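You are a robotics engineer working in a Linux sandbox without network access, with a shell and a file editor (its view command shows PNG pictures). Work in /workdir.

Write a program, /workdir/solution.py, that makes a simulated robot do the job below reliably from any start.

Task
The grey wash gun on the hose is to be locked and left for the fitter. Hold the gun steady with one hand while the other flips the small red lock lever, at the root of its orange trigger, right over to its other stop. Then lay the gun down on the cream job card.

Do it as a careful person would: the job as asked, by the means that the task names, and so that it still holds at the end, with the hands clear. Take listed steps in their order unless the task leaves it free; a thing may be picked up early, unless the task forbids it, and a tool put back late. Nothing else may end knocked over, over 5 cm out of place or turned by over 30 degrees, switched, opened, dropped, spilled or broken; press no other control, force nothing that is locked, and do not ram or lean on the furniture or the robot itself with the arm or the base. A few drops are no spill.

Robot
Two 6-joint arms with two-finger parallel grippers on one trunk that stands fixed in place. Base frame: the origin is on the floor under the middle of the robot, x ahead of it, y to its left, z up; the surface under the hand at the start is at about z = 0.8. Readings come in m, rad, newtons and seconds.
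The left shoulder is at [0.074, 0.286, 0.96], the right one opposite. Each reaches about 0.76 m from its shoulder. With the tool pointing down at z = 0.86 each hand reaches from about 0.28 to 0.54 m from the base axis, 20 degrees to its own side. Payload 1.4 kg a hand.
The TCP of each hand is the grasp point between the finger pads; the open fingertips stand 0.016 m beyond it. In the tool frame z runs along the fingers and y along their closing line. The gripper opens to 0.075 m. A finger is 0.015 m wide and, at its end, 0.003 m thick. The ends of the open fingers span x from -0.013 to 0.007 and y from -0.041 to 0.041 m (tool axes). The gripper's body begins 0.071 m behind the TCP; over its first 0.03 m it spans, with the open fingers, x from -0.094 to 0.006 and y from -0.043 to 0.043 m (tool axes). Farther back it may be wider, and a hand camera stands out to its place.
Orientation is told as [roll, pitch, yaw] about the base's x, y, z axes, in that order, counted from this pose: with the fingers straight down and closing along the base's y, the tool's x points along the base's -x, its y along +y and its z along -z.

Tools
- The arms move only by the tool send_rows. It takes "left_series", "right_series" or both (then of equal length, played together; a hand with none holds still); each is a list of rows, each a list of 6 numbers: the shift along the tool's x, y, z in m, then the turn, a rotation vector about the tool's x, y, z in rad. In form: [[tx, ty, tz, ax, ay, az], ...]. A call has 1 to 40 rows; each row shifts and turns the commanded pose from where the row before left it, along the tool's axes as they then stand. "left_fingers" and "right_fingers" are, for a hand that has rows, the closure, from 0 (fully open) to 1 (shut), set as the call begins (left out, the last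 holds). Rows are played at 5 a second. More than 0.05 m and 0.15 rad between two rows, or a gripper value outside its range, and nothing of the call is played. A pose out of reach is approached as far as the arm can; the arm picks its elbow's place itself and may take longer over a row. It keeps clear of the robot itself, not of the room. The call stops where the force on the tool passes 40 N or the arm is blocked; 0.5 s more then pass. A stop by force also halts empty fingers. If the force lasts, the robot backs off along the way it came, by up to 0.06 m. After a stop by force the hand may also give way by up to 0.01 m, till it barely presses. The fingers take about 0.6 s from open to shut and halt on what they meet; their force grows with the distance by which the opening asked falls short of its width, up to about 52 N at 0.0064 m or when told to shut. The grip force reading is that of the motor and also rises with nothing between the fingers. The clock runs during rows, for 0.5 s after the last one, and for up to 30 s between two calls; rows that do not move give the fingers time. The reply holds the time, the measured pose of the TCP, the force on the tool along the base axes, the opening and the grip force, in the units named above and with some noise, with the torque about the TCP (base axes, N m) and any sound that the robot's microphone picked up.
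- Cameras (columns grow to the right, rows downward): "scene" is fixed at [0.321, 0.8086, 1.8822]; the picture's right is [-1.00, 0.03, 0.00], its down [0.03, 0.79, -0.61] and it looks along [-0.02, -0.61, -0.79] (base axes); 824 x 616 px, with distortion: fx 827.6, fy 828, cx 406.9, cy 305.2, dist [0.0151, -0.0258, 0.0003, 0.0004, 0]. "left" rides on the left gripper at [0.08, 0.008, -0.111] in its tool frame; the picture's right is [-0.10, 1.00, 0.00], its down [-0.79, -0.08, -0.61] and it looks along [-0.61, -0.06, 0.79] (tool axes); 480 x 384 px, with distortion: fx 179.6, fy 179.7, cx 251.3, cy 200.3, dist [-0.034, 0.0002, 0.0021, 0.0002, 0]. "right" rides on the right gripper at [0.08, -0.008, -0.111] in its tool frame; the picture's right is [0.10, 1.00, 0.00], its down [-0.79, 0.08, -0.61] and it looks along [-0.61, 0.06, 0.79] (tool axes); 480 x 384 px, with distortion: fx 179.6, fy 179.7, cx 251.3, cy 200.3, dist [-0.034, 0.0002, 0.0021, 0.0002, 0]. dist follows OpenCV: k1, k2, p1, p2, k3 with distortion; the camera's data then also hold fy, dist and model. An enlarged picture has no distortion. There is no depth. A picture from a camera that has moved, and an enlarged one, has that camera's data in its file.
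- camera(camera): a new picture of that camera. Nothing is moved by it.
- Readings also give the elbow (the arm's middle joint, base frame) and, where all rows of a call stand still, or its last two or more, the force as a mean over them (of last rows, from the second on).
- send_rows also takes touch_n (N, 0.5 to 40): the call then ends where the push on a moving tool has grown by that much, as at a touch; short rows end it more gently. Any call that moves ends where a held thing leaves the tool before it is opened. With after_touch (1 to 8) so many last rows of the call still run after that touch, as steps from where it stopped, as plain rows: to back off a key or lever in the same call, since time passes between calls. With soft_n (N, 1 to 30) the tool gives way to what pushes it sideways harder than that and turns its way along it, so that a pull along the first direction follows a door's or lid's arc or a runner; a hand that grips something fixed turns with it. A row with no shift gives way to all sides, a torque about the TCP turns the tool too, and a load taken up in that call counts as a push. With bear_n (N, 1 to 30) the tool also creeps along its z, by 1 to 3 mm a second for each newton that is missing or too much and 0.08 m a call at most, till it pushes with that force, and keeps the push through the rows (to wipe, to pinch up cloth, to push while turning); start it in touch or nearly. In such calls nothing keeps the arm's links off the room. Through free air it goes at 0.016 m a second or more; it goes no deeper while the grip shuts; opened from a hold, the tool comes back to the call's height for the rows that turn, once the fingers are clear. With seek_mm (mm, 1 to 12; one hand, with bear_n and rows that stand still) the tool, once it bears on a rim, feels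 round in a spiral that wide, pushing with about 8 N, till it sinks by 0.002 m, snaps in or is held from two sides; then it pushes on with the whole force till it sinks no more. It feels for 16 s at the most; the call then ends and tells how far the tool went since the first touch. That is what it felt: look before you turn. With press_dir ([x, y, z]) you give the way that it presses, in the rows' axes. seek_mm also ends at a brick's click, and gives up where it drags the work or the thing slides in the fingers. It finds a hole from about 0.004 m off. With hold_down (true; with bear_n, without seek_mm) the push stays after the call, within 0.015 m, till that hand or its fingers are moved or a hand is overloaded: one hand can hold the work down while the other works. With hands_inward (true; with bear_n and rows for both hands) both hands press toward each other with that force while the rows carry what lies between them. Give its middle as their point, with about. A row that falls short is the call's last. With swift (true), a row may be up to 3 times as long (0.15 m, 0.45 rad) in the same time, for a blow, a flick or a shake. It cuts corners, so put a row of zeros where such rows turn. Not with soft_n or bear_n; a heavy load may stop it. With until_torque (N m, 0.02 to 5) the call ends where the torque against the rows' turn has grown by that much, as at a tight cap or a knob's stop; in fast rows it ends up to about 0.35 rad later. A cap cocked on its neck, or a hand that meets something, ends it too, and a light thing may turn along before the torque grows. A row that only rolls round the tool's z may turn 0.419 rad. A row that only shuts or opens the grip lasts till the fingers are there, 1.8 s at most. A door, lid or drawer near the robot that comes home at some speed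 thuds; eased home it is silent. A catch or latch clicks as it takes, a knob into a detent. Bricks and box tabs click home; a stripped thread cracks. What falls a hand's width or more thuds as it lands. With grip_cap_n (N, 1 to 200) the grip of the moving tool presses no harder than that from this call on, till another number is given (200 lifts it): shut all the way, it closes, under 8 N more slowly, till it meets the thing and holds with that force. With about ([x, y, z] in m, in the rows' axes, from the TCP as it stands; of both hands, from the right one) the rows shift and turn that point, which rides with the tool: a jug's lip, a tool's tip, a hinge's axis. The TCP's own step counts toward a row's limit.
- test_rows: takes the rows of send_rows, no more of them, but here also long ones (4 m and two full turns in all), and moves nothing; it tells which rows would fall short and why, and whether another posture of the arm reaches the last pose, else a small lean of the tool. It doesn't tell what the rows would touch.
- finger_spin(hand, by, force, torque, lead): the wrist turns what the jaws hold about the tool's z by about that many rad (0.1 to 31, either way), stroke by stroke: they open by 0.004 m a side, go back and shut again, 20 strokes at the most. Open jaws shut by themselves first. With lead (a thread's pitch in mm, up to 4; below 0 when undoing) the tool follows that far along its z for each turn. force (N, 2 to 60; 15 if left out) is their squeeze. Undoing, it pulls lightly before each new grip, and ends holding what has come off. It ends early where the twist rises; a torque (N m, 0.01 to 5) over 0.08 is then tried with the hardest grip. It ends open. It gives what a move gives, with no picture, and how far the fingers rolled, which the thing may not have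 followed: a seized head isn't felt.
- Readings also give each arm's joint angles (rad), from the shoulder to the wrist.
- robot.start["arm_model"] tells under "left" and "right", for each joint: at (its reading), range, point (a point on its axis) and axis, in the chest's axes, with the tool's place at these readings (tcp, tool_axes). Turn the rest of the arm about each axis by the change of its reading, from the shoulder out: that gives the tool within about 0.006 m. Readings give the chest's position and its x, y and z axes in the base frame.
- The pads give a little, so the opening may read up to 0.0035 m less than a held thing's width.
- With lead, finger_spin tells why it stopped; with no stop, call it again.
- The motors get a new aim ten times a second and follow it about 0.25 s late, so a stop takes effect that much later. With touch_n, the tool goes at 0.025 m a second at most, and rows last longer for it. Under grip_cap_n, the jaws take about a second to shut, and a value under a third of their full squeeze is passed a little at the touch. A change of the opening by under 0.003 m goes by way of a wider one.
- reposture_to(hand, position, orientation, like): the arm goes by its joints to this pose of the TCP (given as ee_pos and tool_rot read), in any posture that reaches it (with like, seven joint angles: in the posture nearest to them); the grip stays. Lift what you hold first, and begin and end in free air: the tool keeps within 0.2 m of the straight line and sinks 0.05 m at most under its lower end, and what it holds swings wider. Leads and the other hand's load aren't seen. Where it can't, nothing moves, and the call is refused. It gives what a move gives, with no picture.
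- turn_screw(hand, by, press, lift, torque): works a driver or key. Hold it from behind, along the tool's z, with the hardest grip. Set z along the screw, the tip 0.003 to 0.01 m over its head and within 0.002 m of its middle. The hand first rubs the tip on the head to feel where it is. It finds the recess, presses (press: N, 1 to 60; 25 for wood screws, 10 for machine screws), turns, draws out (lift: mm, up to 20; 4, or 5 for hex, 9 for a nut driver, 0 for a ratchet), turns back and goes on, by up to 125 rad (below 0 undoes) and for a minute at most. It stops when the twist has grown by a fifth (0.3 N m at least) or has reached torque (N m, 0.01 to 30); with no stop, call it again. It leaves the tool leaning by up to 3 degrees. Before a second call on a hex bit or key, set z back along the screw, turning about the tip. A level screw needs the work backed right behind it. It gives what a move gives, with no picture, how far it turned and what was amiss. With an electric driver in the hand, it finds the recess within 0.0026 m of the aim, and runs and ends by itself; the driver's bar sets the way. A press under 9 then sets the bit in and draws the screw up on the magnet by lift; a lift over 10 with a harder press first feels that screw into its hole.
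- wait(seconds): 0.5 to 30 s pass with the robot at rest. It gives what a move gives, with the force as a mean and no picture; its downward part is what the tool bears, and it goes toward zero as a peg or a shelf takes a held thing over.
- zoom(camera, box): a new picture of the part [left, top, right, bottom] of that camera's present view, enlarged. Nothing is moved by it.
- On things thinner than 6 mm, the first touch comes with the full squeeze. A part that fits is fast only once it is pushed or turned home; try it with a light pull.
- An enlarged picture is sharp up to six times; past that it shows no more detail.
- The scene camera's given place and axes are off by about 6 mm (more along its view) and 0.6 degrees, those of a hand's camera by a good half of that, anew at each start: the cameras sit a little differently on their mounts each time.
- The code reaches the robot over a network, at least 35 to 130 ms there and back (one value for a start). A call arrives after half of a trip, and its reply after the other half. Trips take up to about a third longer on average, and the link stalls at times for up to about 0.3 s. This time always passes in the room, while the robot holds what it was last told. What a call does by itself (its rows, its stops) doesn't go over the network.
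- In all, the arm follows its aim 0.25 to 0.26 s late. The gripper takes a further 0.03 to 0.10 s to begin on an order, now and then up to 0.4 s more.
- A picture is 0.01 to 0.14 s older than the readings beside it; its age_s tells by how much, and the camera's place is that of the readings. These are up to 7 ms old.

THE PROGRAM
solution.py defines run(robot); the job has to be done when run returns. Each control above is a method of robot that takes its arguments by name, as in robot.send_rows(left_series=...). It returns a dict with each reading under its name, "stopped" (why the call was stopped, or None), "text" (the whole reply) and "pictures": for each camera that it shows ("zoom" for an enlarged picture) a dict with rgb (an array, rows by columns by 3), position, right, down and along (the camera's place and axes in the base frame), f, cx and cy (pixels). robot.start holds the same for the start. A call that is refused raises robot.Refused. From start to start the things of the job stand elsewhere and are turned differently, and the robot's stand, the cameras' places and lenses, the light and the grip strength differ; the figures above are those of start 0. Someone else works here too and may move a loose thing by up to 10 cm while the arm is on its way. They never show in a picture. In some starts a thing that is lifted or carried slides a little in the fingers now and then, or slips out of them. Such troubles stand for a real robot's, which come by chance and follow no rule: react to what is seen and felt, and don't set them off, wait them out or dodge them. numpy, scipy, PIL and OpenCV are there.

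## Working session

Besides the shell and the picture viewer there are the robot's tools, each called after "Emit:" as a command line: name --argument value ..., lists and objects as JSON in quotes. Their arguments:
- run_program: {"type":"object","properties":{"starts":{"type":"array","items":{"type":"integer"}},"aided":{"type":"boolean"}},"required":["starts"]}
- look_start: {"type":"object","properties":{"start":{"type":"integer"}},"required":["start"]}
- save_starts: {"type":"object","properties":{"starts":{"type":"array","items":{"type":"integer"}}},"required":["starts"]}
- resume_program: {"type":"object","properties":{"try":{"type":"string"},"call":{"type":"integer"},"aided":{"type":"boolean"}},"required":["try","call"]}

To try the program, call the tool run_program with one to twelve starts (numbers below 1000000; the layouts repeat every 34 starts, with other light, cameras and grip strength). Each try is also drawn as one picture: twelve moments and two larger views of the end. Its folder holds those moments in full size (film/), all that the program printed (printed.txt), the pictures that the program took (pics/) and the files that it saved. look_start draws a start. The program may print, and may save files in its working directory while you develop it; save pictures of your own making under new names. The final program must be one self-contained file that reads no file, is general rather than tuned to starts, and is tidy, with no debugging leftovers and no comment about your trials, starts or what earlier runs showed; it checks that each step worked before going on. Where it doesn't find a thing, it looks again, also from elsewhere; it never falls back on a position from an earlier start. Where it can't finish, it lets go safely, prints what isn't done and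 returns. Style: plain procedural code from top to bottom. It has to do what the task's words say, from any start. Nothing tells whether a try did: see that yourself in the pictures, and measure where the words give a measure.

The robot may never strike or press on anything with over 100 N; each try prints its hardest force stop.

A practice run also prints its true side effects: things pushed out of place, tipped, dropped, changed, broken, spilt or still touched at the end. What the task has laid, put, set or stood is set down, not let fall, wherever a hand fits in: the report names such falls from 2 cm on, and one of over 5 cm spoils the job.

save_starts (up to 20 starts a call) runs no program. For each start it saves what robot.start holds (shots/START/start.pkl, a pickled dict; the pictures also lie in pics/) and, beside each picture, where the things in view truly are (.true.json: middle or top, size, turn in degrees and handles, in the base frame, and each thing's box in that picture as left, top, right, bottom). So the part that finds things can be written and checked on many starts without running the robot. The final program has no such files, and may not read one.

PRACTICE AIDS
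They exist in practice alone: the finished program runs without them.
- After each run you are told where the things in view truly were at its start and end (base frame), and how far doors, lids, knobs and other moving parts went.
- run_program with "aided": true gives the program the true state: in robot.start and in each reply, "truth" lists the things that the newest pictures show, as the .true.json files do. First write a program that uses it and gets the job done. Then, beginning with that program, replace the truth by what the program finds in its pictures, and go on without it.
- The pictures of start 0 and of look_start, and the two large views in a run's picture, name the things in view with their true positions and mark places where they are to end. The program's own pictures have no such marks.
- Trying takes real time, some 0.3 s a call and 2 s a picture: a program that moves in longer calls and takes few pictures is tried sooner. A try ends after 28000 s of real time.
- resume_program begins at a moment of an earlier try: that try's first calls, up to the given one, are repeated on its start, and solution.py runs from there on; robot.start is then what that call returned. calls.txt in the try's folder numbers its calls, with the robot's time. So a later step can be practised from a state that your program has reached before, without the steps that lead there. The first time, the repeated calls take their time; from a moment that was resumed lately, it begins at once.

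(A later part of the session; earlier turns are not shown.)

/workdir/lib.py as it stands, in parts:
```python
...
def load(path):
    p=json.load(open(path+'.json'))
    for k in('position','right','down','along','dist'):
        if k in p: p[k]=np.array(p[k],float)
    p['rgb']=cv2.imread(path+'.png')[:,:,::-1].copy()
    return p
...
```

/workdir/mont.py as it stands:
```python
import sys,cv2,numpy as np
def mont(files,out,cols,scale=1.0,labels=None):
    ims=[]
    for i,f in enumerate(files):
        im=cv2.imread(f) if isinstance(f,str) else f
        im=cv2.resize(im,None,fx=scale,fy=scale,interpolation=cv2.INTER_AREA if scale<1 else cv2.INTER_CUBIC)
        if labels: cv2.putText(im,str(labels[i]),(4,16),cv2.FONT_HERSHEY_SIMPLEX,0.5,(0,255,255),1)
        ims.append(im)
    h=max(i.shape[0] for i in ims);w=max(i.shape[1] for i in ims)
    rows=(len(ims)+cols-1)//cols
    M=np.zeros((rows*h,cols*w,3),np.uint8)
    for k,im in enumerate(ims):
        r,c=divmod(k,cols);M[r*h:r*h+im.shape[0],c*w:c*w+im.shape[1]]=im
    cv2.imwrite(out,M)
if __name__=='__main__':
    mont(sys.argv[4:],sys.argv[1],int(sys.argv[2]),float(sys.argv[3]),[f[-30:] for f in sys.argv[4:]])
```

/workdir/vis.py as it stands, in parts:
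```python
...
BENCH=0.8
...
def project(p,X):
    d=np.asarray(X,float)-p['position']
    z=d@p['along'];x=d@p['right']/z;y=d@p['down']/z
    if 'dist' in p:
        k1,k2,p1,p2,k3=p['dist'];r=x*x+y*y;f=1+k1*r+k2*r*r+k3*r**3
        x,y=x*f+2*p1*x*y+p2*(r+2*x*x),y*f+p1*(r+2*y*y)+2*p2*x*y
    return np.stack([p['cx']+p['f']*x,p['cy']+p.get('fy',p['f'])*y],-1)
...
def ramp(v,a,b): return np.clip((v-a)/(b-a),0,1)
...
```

View /workdir/v/m1.png

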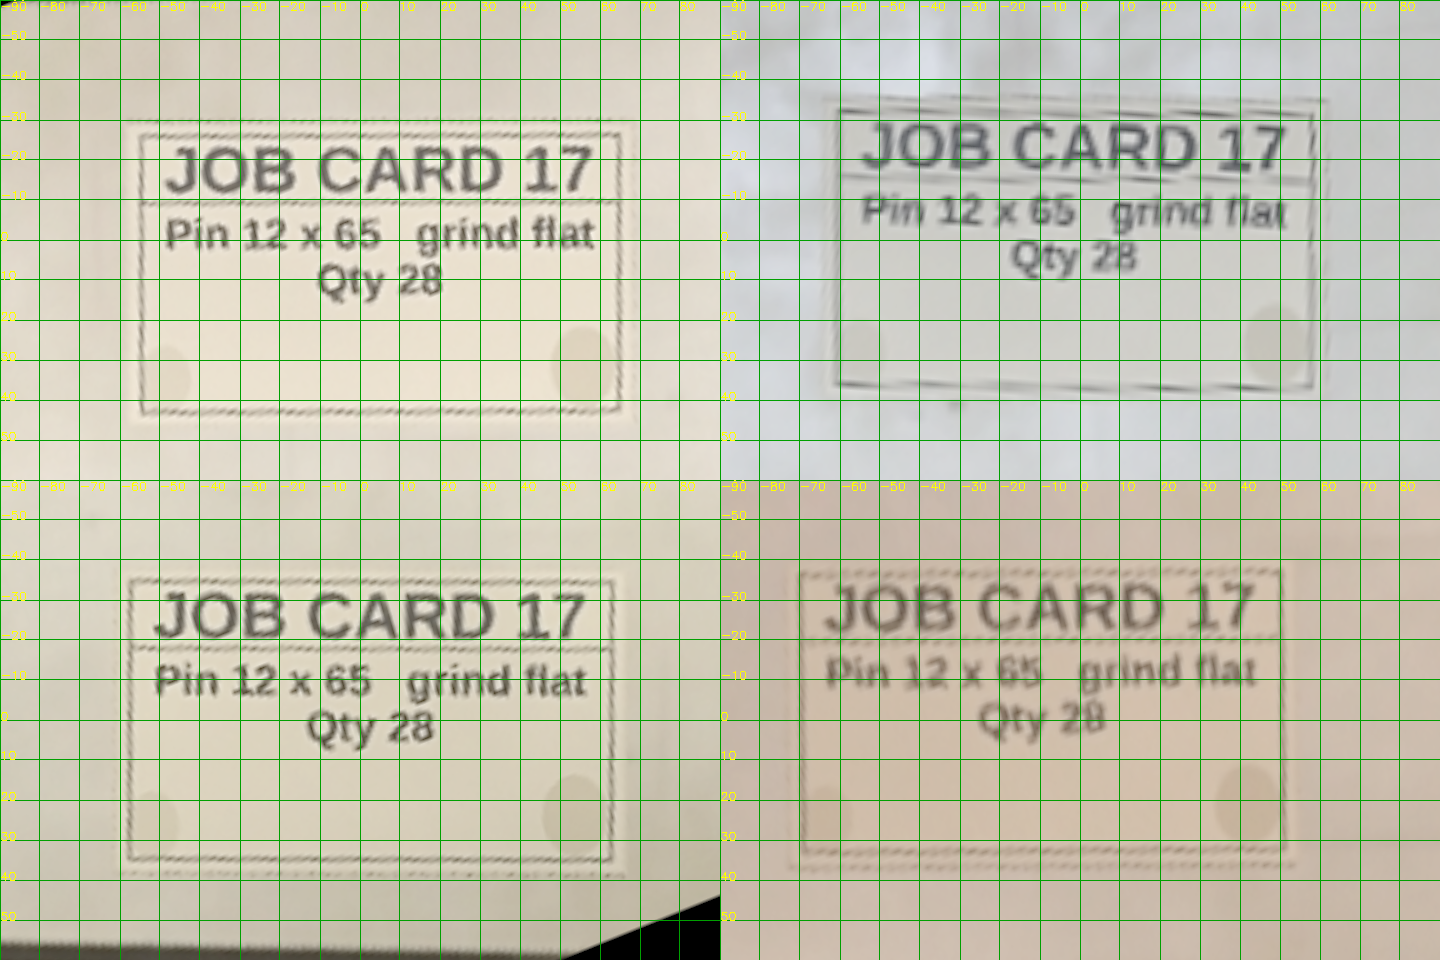

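```bash
cd /workdir && cat > card.py <<'E'
CELL=0.002
CARD_PRINT=[(-54,-19,20.5,31.5,.5),(-12,30,20.5,31.5,.5),(37,54,20.5,31.5,.4),(-54,0,6,13,.4),(9,54,6,13,.4),(-16,16,-5.5,1.5,.4),
 (-61,61,17,18,.5),(-61,61,34.5,35.5,.5),(-61,61,-35.5,-34.5,.5),(-61,-60,-35,35,.5),(60,61,-35,35,.5)]
def card_pattern(yaw):
    a=(np.arange(324)-161.5)*0.5
    u=a[:,None]*np.cos(yaw)+a[None,:]*np.sin(yaw);v=-a[:,None]*np.sin(yaw)+a[None,:]*np.cos(yaw)
    ink=sum(d*((u>=u0)&(u<u1)&(v>=v0)&(v<v1)) for u0,u1,v0,v1,d in CARD_PRINT)
    small=lambda m:cv2.resize(m.astype(np.float32),(81,81),interpolation=cv2.INTER_AREA)
    area=small((np.abs(u)<68)&(np.abs(v)<43))
    return cv2.GaussianBlur(small(ink),(0,0),1.0),area
def find_card(p,low=(0.18,-0.3),high=(0.7,0.62),screens=()):
    xs=np.arange(low[0],high[0],CELL/2)-CELL/4;ys=np.arange(low[1],high[1],CELL/2)-CELL/4
    xs=xs[:len(xs)//2*2];ys=ys[:len(ys)//2*2]
    X=np.stack(np.broadcast_arrays(xs[:,None],ys[None,:],BENCH),-1)
    d=X-p['position'];ahead=d@p['along']>0.45*np.linalg.norm(d,axis=2)
    uv=np.where(ahead[...,None],project(p,X),-9).astype(np.float32)
    grey=p['rgb'].astype(np.float32).mean(2)
    for V in screens: cv2.fillConvexPoly(grey,cv2.convexHull(project(p,V).round().astype(np.int32)),0)
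    top=cv2.resize(cv2.remap(grey,uv[...,0],uv[...,1],cv2.INTER_LINEAR),None,fx=.5,fy=.5,interpolation=cv2.INTER_AREA)
    paper=cv2.morphologyEx(top,cv2.MORPH_CLOSE,np.ones((5,5)))
    if not top.any(): return None
    white=np.percentile(top[top>0],75)
    clear=cv2.erode((paper>0.5*white).astype(np.float32),np.ones((3,3)))
    ink=cv2.GaussianBlur(np.clip(1-top/np.maximum(paper,1),0,0.5)*clear,(0,0),0.9)*clear
    over=lambda m,k:cv2.filter2D(m,-1,k,borderType=cv2.BORDER_CONSTANT)
    best=(0,)
    for yaw in np.radians(np.arange(0,360,5)):
        T,W=card_pattern(yaw)
        n=over(clear,W)+1e-3;i=over(ink,W);t=over(clear,T*W)
        vi=over(ink*ink,W)-i*i/n;vt=over(clear,T*T*W)-t*t/n
        share=t/(T*W).sum()
        score=(over(ink,T*W)-i*t/n)/np.sqrt(np.maximum(vi+n*0.012**2,1e-9)*np.maximum(vt,1e-9))*np.sqrt(np.clip(share,0,1))*(share>0.25)
        k=np.unravel_index(score.argmax(),score.shape)
        if score[k]>best[0]: best=float(score[k]),np.array(low)+np.array(k)*CELL,yaw,share[k]
    return best
E
cat > t.py <<'E'
from lib import load,json
exec(open('vis.py').read());exec(open('card.py').read())
import time
from multiprocessing import Pool
cv2.setNumThreads(1)
def one(s):
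    out=[]
    T={t['name']:t for t in json.load(open(f'shots/{s}/pics/000_scene.true.json'))['things']};c=T['job card']
    for cam in('scene','left','right'):
        p=load(f'shots/{s}/pics/000_{cam}');t=time.time()
        b=find_card(p);t=time.time()-t
        C=np.array(c['centre'])+np.array([[a,b_,0] for a in(-.06,.06) for b_ in(-.06,.06)])
        o=f"{cam} {b[0]:.2f} sh {b[3]:.2f} {((b[1]-c['centre'][:2])*1000).round()} {(np.degrees(b[2])-c['yaw']+90)%180-90:.0f}" if len(b)>1 else 'none'
        if cam=='scene': o+=f" else {find_card(p,screens=[C])[0]:.2f} t {t:.1f}"
        out.append(o)
    return f'{s} '+' | '.join(out)
for l in Pool(8).map(one,range(34)): print(l)
E
nproc; time python3 t.py
```

```text
2
0 scene 0.88 sh 1.00 [-17.   2.] -1 else 0.60 t 31.0 | left 0.84 sh 1.00 [-11. -22.] 4 | right 0.60 sh 0.92 [ 151. -226.] -61
1 scene 0.89 sh 1.00 [3. 7.] 0 else 0.56 t 20.9 | left 0.81 sh 0.97 [-3. -5.] 0 | right 0.56 sh 0.96 [  97. -387.] -15
2 scene 0.76 sh 1.00 [ 1. -4.] -3 else 0.59 t 31.0 | left 0.59 sh 1.00 [-235.  -90.] 42 | right 0.65 sh 0.96 [-19. -14.] 2
3 scene 0.87 sh 1.00 [6. 5.] -2 else 0.60 t 20.9 | left 0.75 sh 0.98 [ 2. -7.] -2 | right 0.63 sh 0.86 [ 16. -19.] -7
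4 scene 0.89 sh 1.00 [-10.  11.] 1 else 0.58 t 32.1 | left 0.83 sh 0.98 [6. 3.] 1 | right 0.78 sh 1.00 [-24.  15.] 1
5 scene 0.89 sh 1.00 [0. 3.] -1 else 0.56 t 20.8 | left 0.70 sh 0.78 [-10.  -9.] -1 | right 0.68 sh 1.00 [10. 27.] -1
6 scene 0.89 sh 1.00 [ 4. -5.] 1 else 0.60 t 31.4 | left 0.80 sh 1.00 [-2. 23.] 1 | right 0.67 sh 0.97 [172. 287.] 56
7 scene 0.88 sh 1.00 [-9. -1.] -2 else 0.63 t 20.8 | left 0.60 sh 0.97 [ 71. 235.] -17 | right 0.73 sh 1.00 [-15. -11.] -2
8 scene 0.88 sh 1.00 [ 7. -3.] 2 else 0.59 t 32.0 | left 0.76 sh 1.00 [-7. 11.] 2 | right 0.73 sh 0.95 [29. 11.] -3
9 scene 0.84 sh 1.00 [-13.   4.] 0 else 0.60 t 20.8 | left 0.57 sh 0.92 [  67. -152.] 65 | right 0.73 sh 1.00 [ -7. -10.] 5
10 scene 0.87 sh 1.00 [ -2. -10.] 2 else 0.59 t 31.2 | left 0.70 sh 0.89 [ 108. -118.] 12 | right 0.68 sh 1.00 [10. 28.] -3
11 scene 0.88 sh 1.00 [ 6. -5.] -1 else 0.61 t 20.8 | left 0.81 sh 1.00 [-6. 15.] -1 | right 0.68 sh 1.00 [26. 35.] -1
12 scene 0.87 sh 1.00 [11.  5.] 2 else 0.59 t 31.3 | left 0.63 sh 0.68 [ -7. -21.] 2 | right 0.59 sh 1.00 [ 133. -285.] -88
13 scene 0.87 sh 1.00 [-3. -3.] 3 else 0.59 t 20.9 | left 0.72 sh 0.78 [  1. -11.] 3 | right 0.72 sh 1.00 [3. 1.] -2
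14 scene 0.83 sh 1.00 [-5. -9.] -1 else 0.58 t 31.3 | left 0.61 sh 0.64 [-17.  -9.] 4 | right 0.70 sh 0.98 [-29.  -3.] -1
15 scene 0.81 sh 1.00 [10.  4.] 0 else 0.60 t 20.9 | left 0.80 sh 1.00 [  4. -12.] 0 | right 0.73 sh 1.00 [-26.  14.] 0
16 scene 0.88 sh 1.00 [-12.  -2.] 0 else 0.61 t 34.5 | left 0.63 sh 0.63 [-20. -10.] 0 | right 0.79 sh 0.99 [ -4. -14.] 0
17 scene 0.87 sh 1.00 [ 3. -4.] -2 else 0.61 t 23.0 | left 0.80 sh 0.99 [-7. -2.] 3 | right 0.77 sh 1.00 [ 9. 24.] -2
18 scene 0.89 sh 1.00 [-4. -4.] 1 else 0.58 t 35.1 | left 0.61 sh 0.82 [-10.   6.] -4 | right 0.82 sh 1.00 [ -2. -34.] -4
19 scene 0.90 sh 1.00 [ 1. 20.] -1 else 0.59 t 22.7 | left 0.73 sh 0.78 [9. 6.] -1 | right 0.60 sh 0.98 [ 117. -138.] -66
20 scene 0.89 sh 1.00 [-2.  2.] 0 else 0.61 t 34.1 | left 0.71 sh 0.88 [-6. 32.] 0 | right 0.65 sh 0.96 [26. 30.] 0
21 scene 0.89 sh 1.00 [4. 4.] -1 else 0.59 t 23.1 | left 0.80 sh 1.00 [-12.   8.] -1 | right 0.77 sh 1.00 [ 4. 26.] 4
22 scene 0.82 sh 1.00 [-5. 13.] -1 else 0.59 t 35.1 | left 0.78 sh 0.99 [-1. -5.] 4 | right 0.70 sh 0.97 [ 3. 29.] -1
23 scene 0.88 sh 1.00 [-1.  6.] 2 else 0.62 t 22.7 | left 0.56 sh 0.98 [-185.  120.] 77 | right 0.76 sh 0.99 [-9.  2.] 2
24 scene 0.89 sh 1.00 [  9. -13.] 2 else 0.59 t 35.2 | left 0.59 sh 1.00 [ 75. 177.] -78 | right 0.75 sh 1.00 [ 7. 25.] 2
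25 scene 0.86 sh 1.00 [-10.   2.] -1 else 0.60 t 22.6 | left 0.60 sh 0.98 [ 92. 192.] 34 | right 0.76 sh 1.00 [ 8. 14.] -1
26 scene 0.88 sh 1.00 [-8. -5.] 2 else 0.61 t 34.1 | left 0.57 sh 1.00 [ 12. 239.] 7 | right 0.63 sh 1.00 [-10.  23.] 2
27 scene 0.85 sh 1.00 [-3.  4.] 2 else 0.60 t 22.8 | left 0.83 sh 1.00 [ 5. -4.] 2 | right 0.54 sh 0.74 [-115. -558.] 22
28 scene 0.85 sh 1.00 [-9.  1.] 2 else 0.59 t 34.7 | left 0.66 sh 0.91 [-11.   7.] 2 | right 0.60 sh 1.00 [49. 57.] 2
29 scene 0.89 sh 1.00 [-6. -1.] -1 else 0.55 t 22.9 | left 0.77 sh 1.00 [-8. -7.] -6 | right 0.69 sh 1.00 [16. 39.] -1
30 scene 0.87 sh 1.00 [-4. -5.] -1 else 0.60 t 34.5 | left 0.86 sh 1.00 [-8. -1.] 4 | right 0.60 sh 1.00 [210. -11.] -51
31 scene 0.89 sh 1.00 [-3. -9.] 1 else 0.59 t 22.8 | left 0.78 sh 1.00 [1. 5.] -4 | right 0.81 sh 1.00 [-23. -23.] 1
32 scene 0.89 sh 1.00 [-2. -3.] -1 else 0.59 t 7.8 | left 0.84 sh 1.00 [ -4. -17.] -6 | right 0.84 sh 1.00 [  4. -19.] -1
33 scene 0.87 sh 1.00 [-3.  0.] 2 else 0.57 t 5.3 | left 0.78 sh 0.97 [  7. -22.] -3 | right 0.72 sh 1.00 [ 3. 28.] 2
real	7m55.042s
user	14m39.738s
sys	0m6.155s
```

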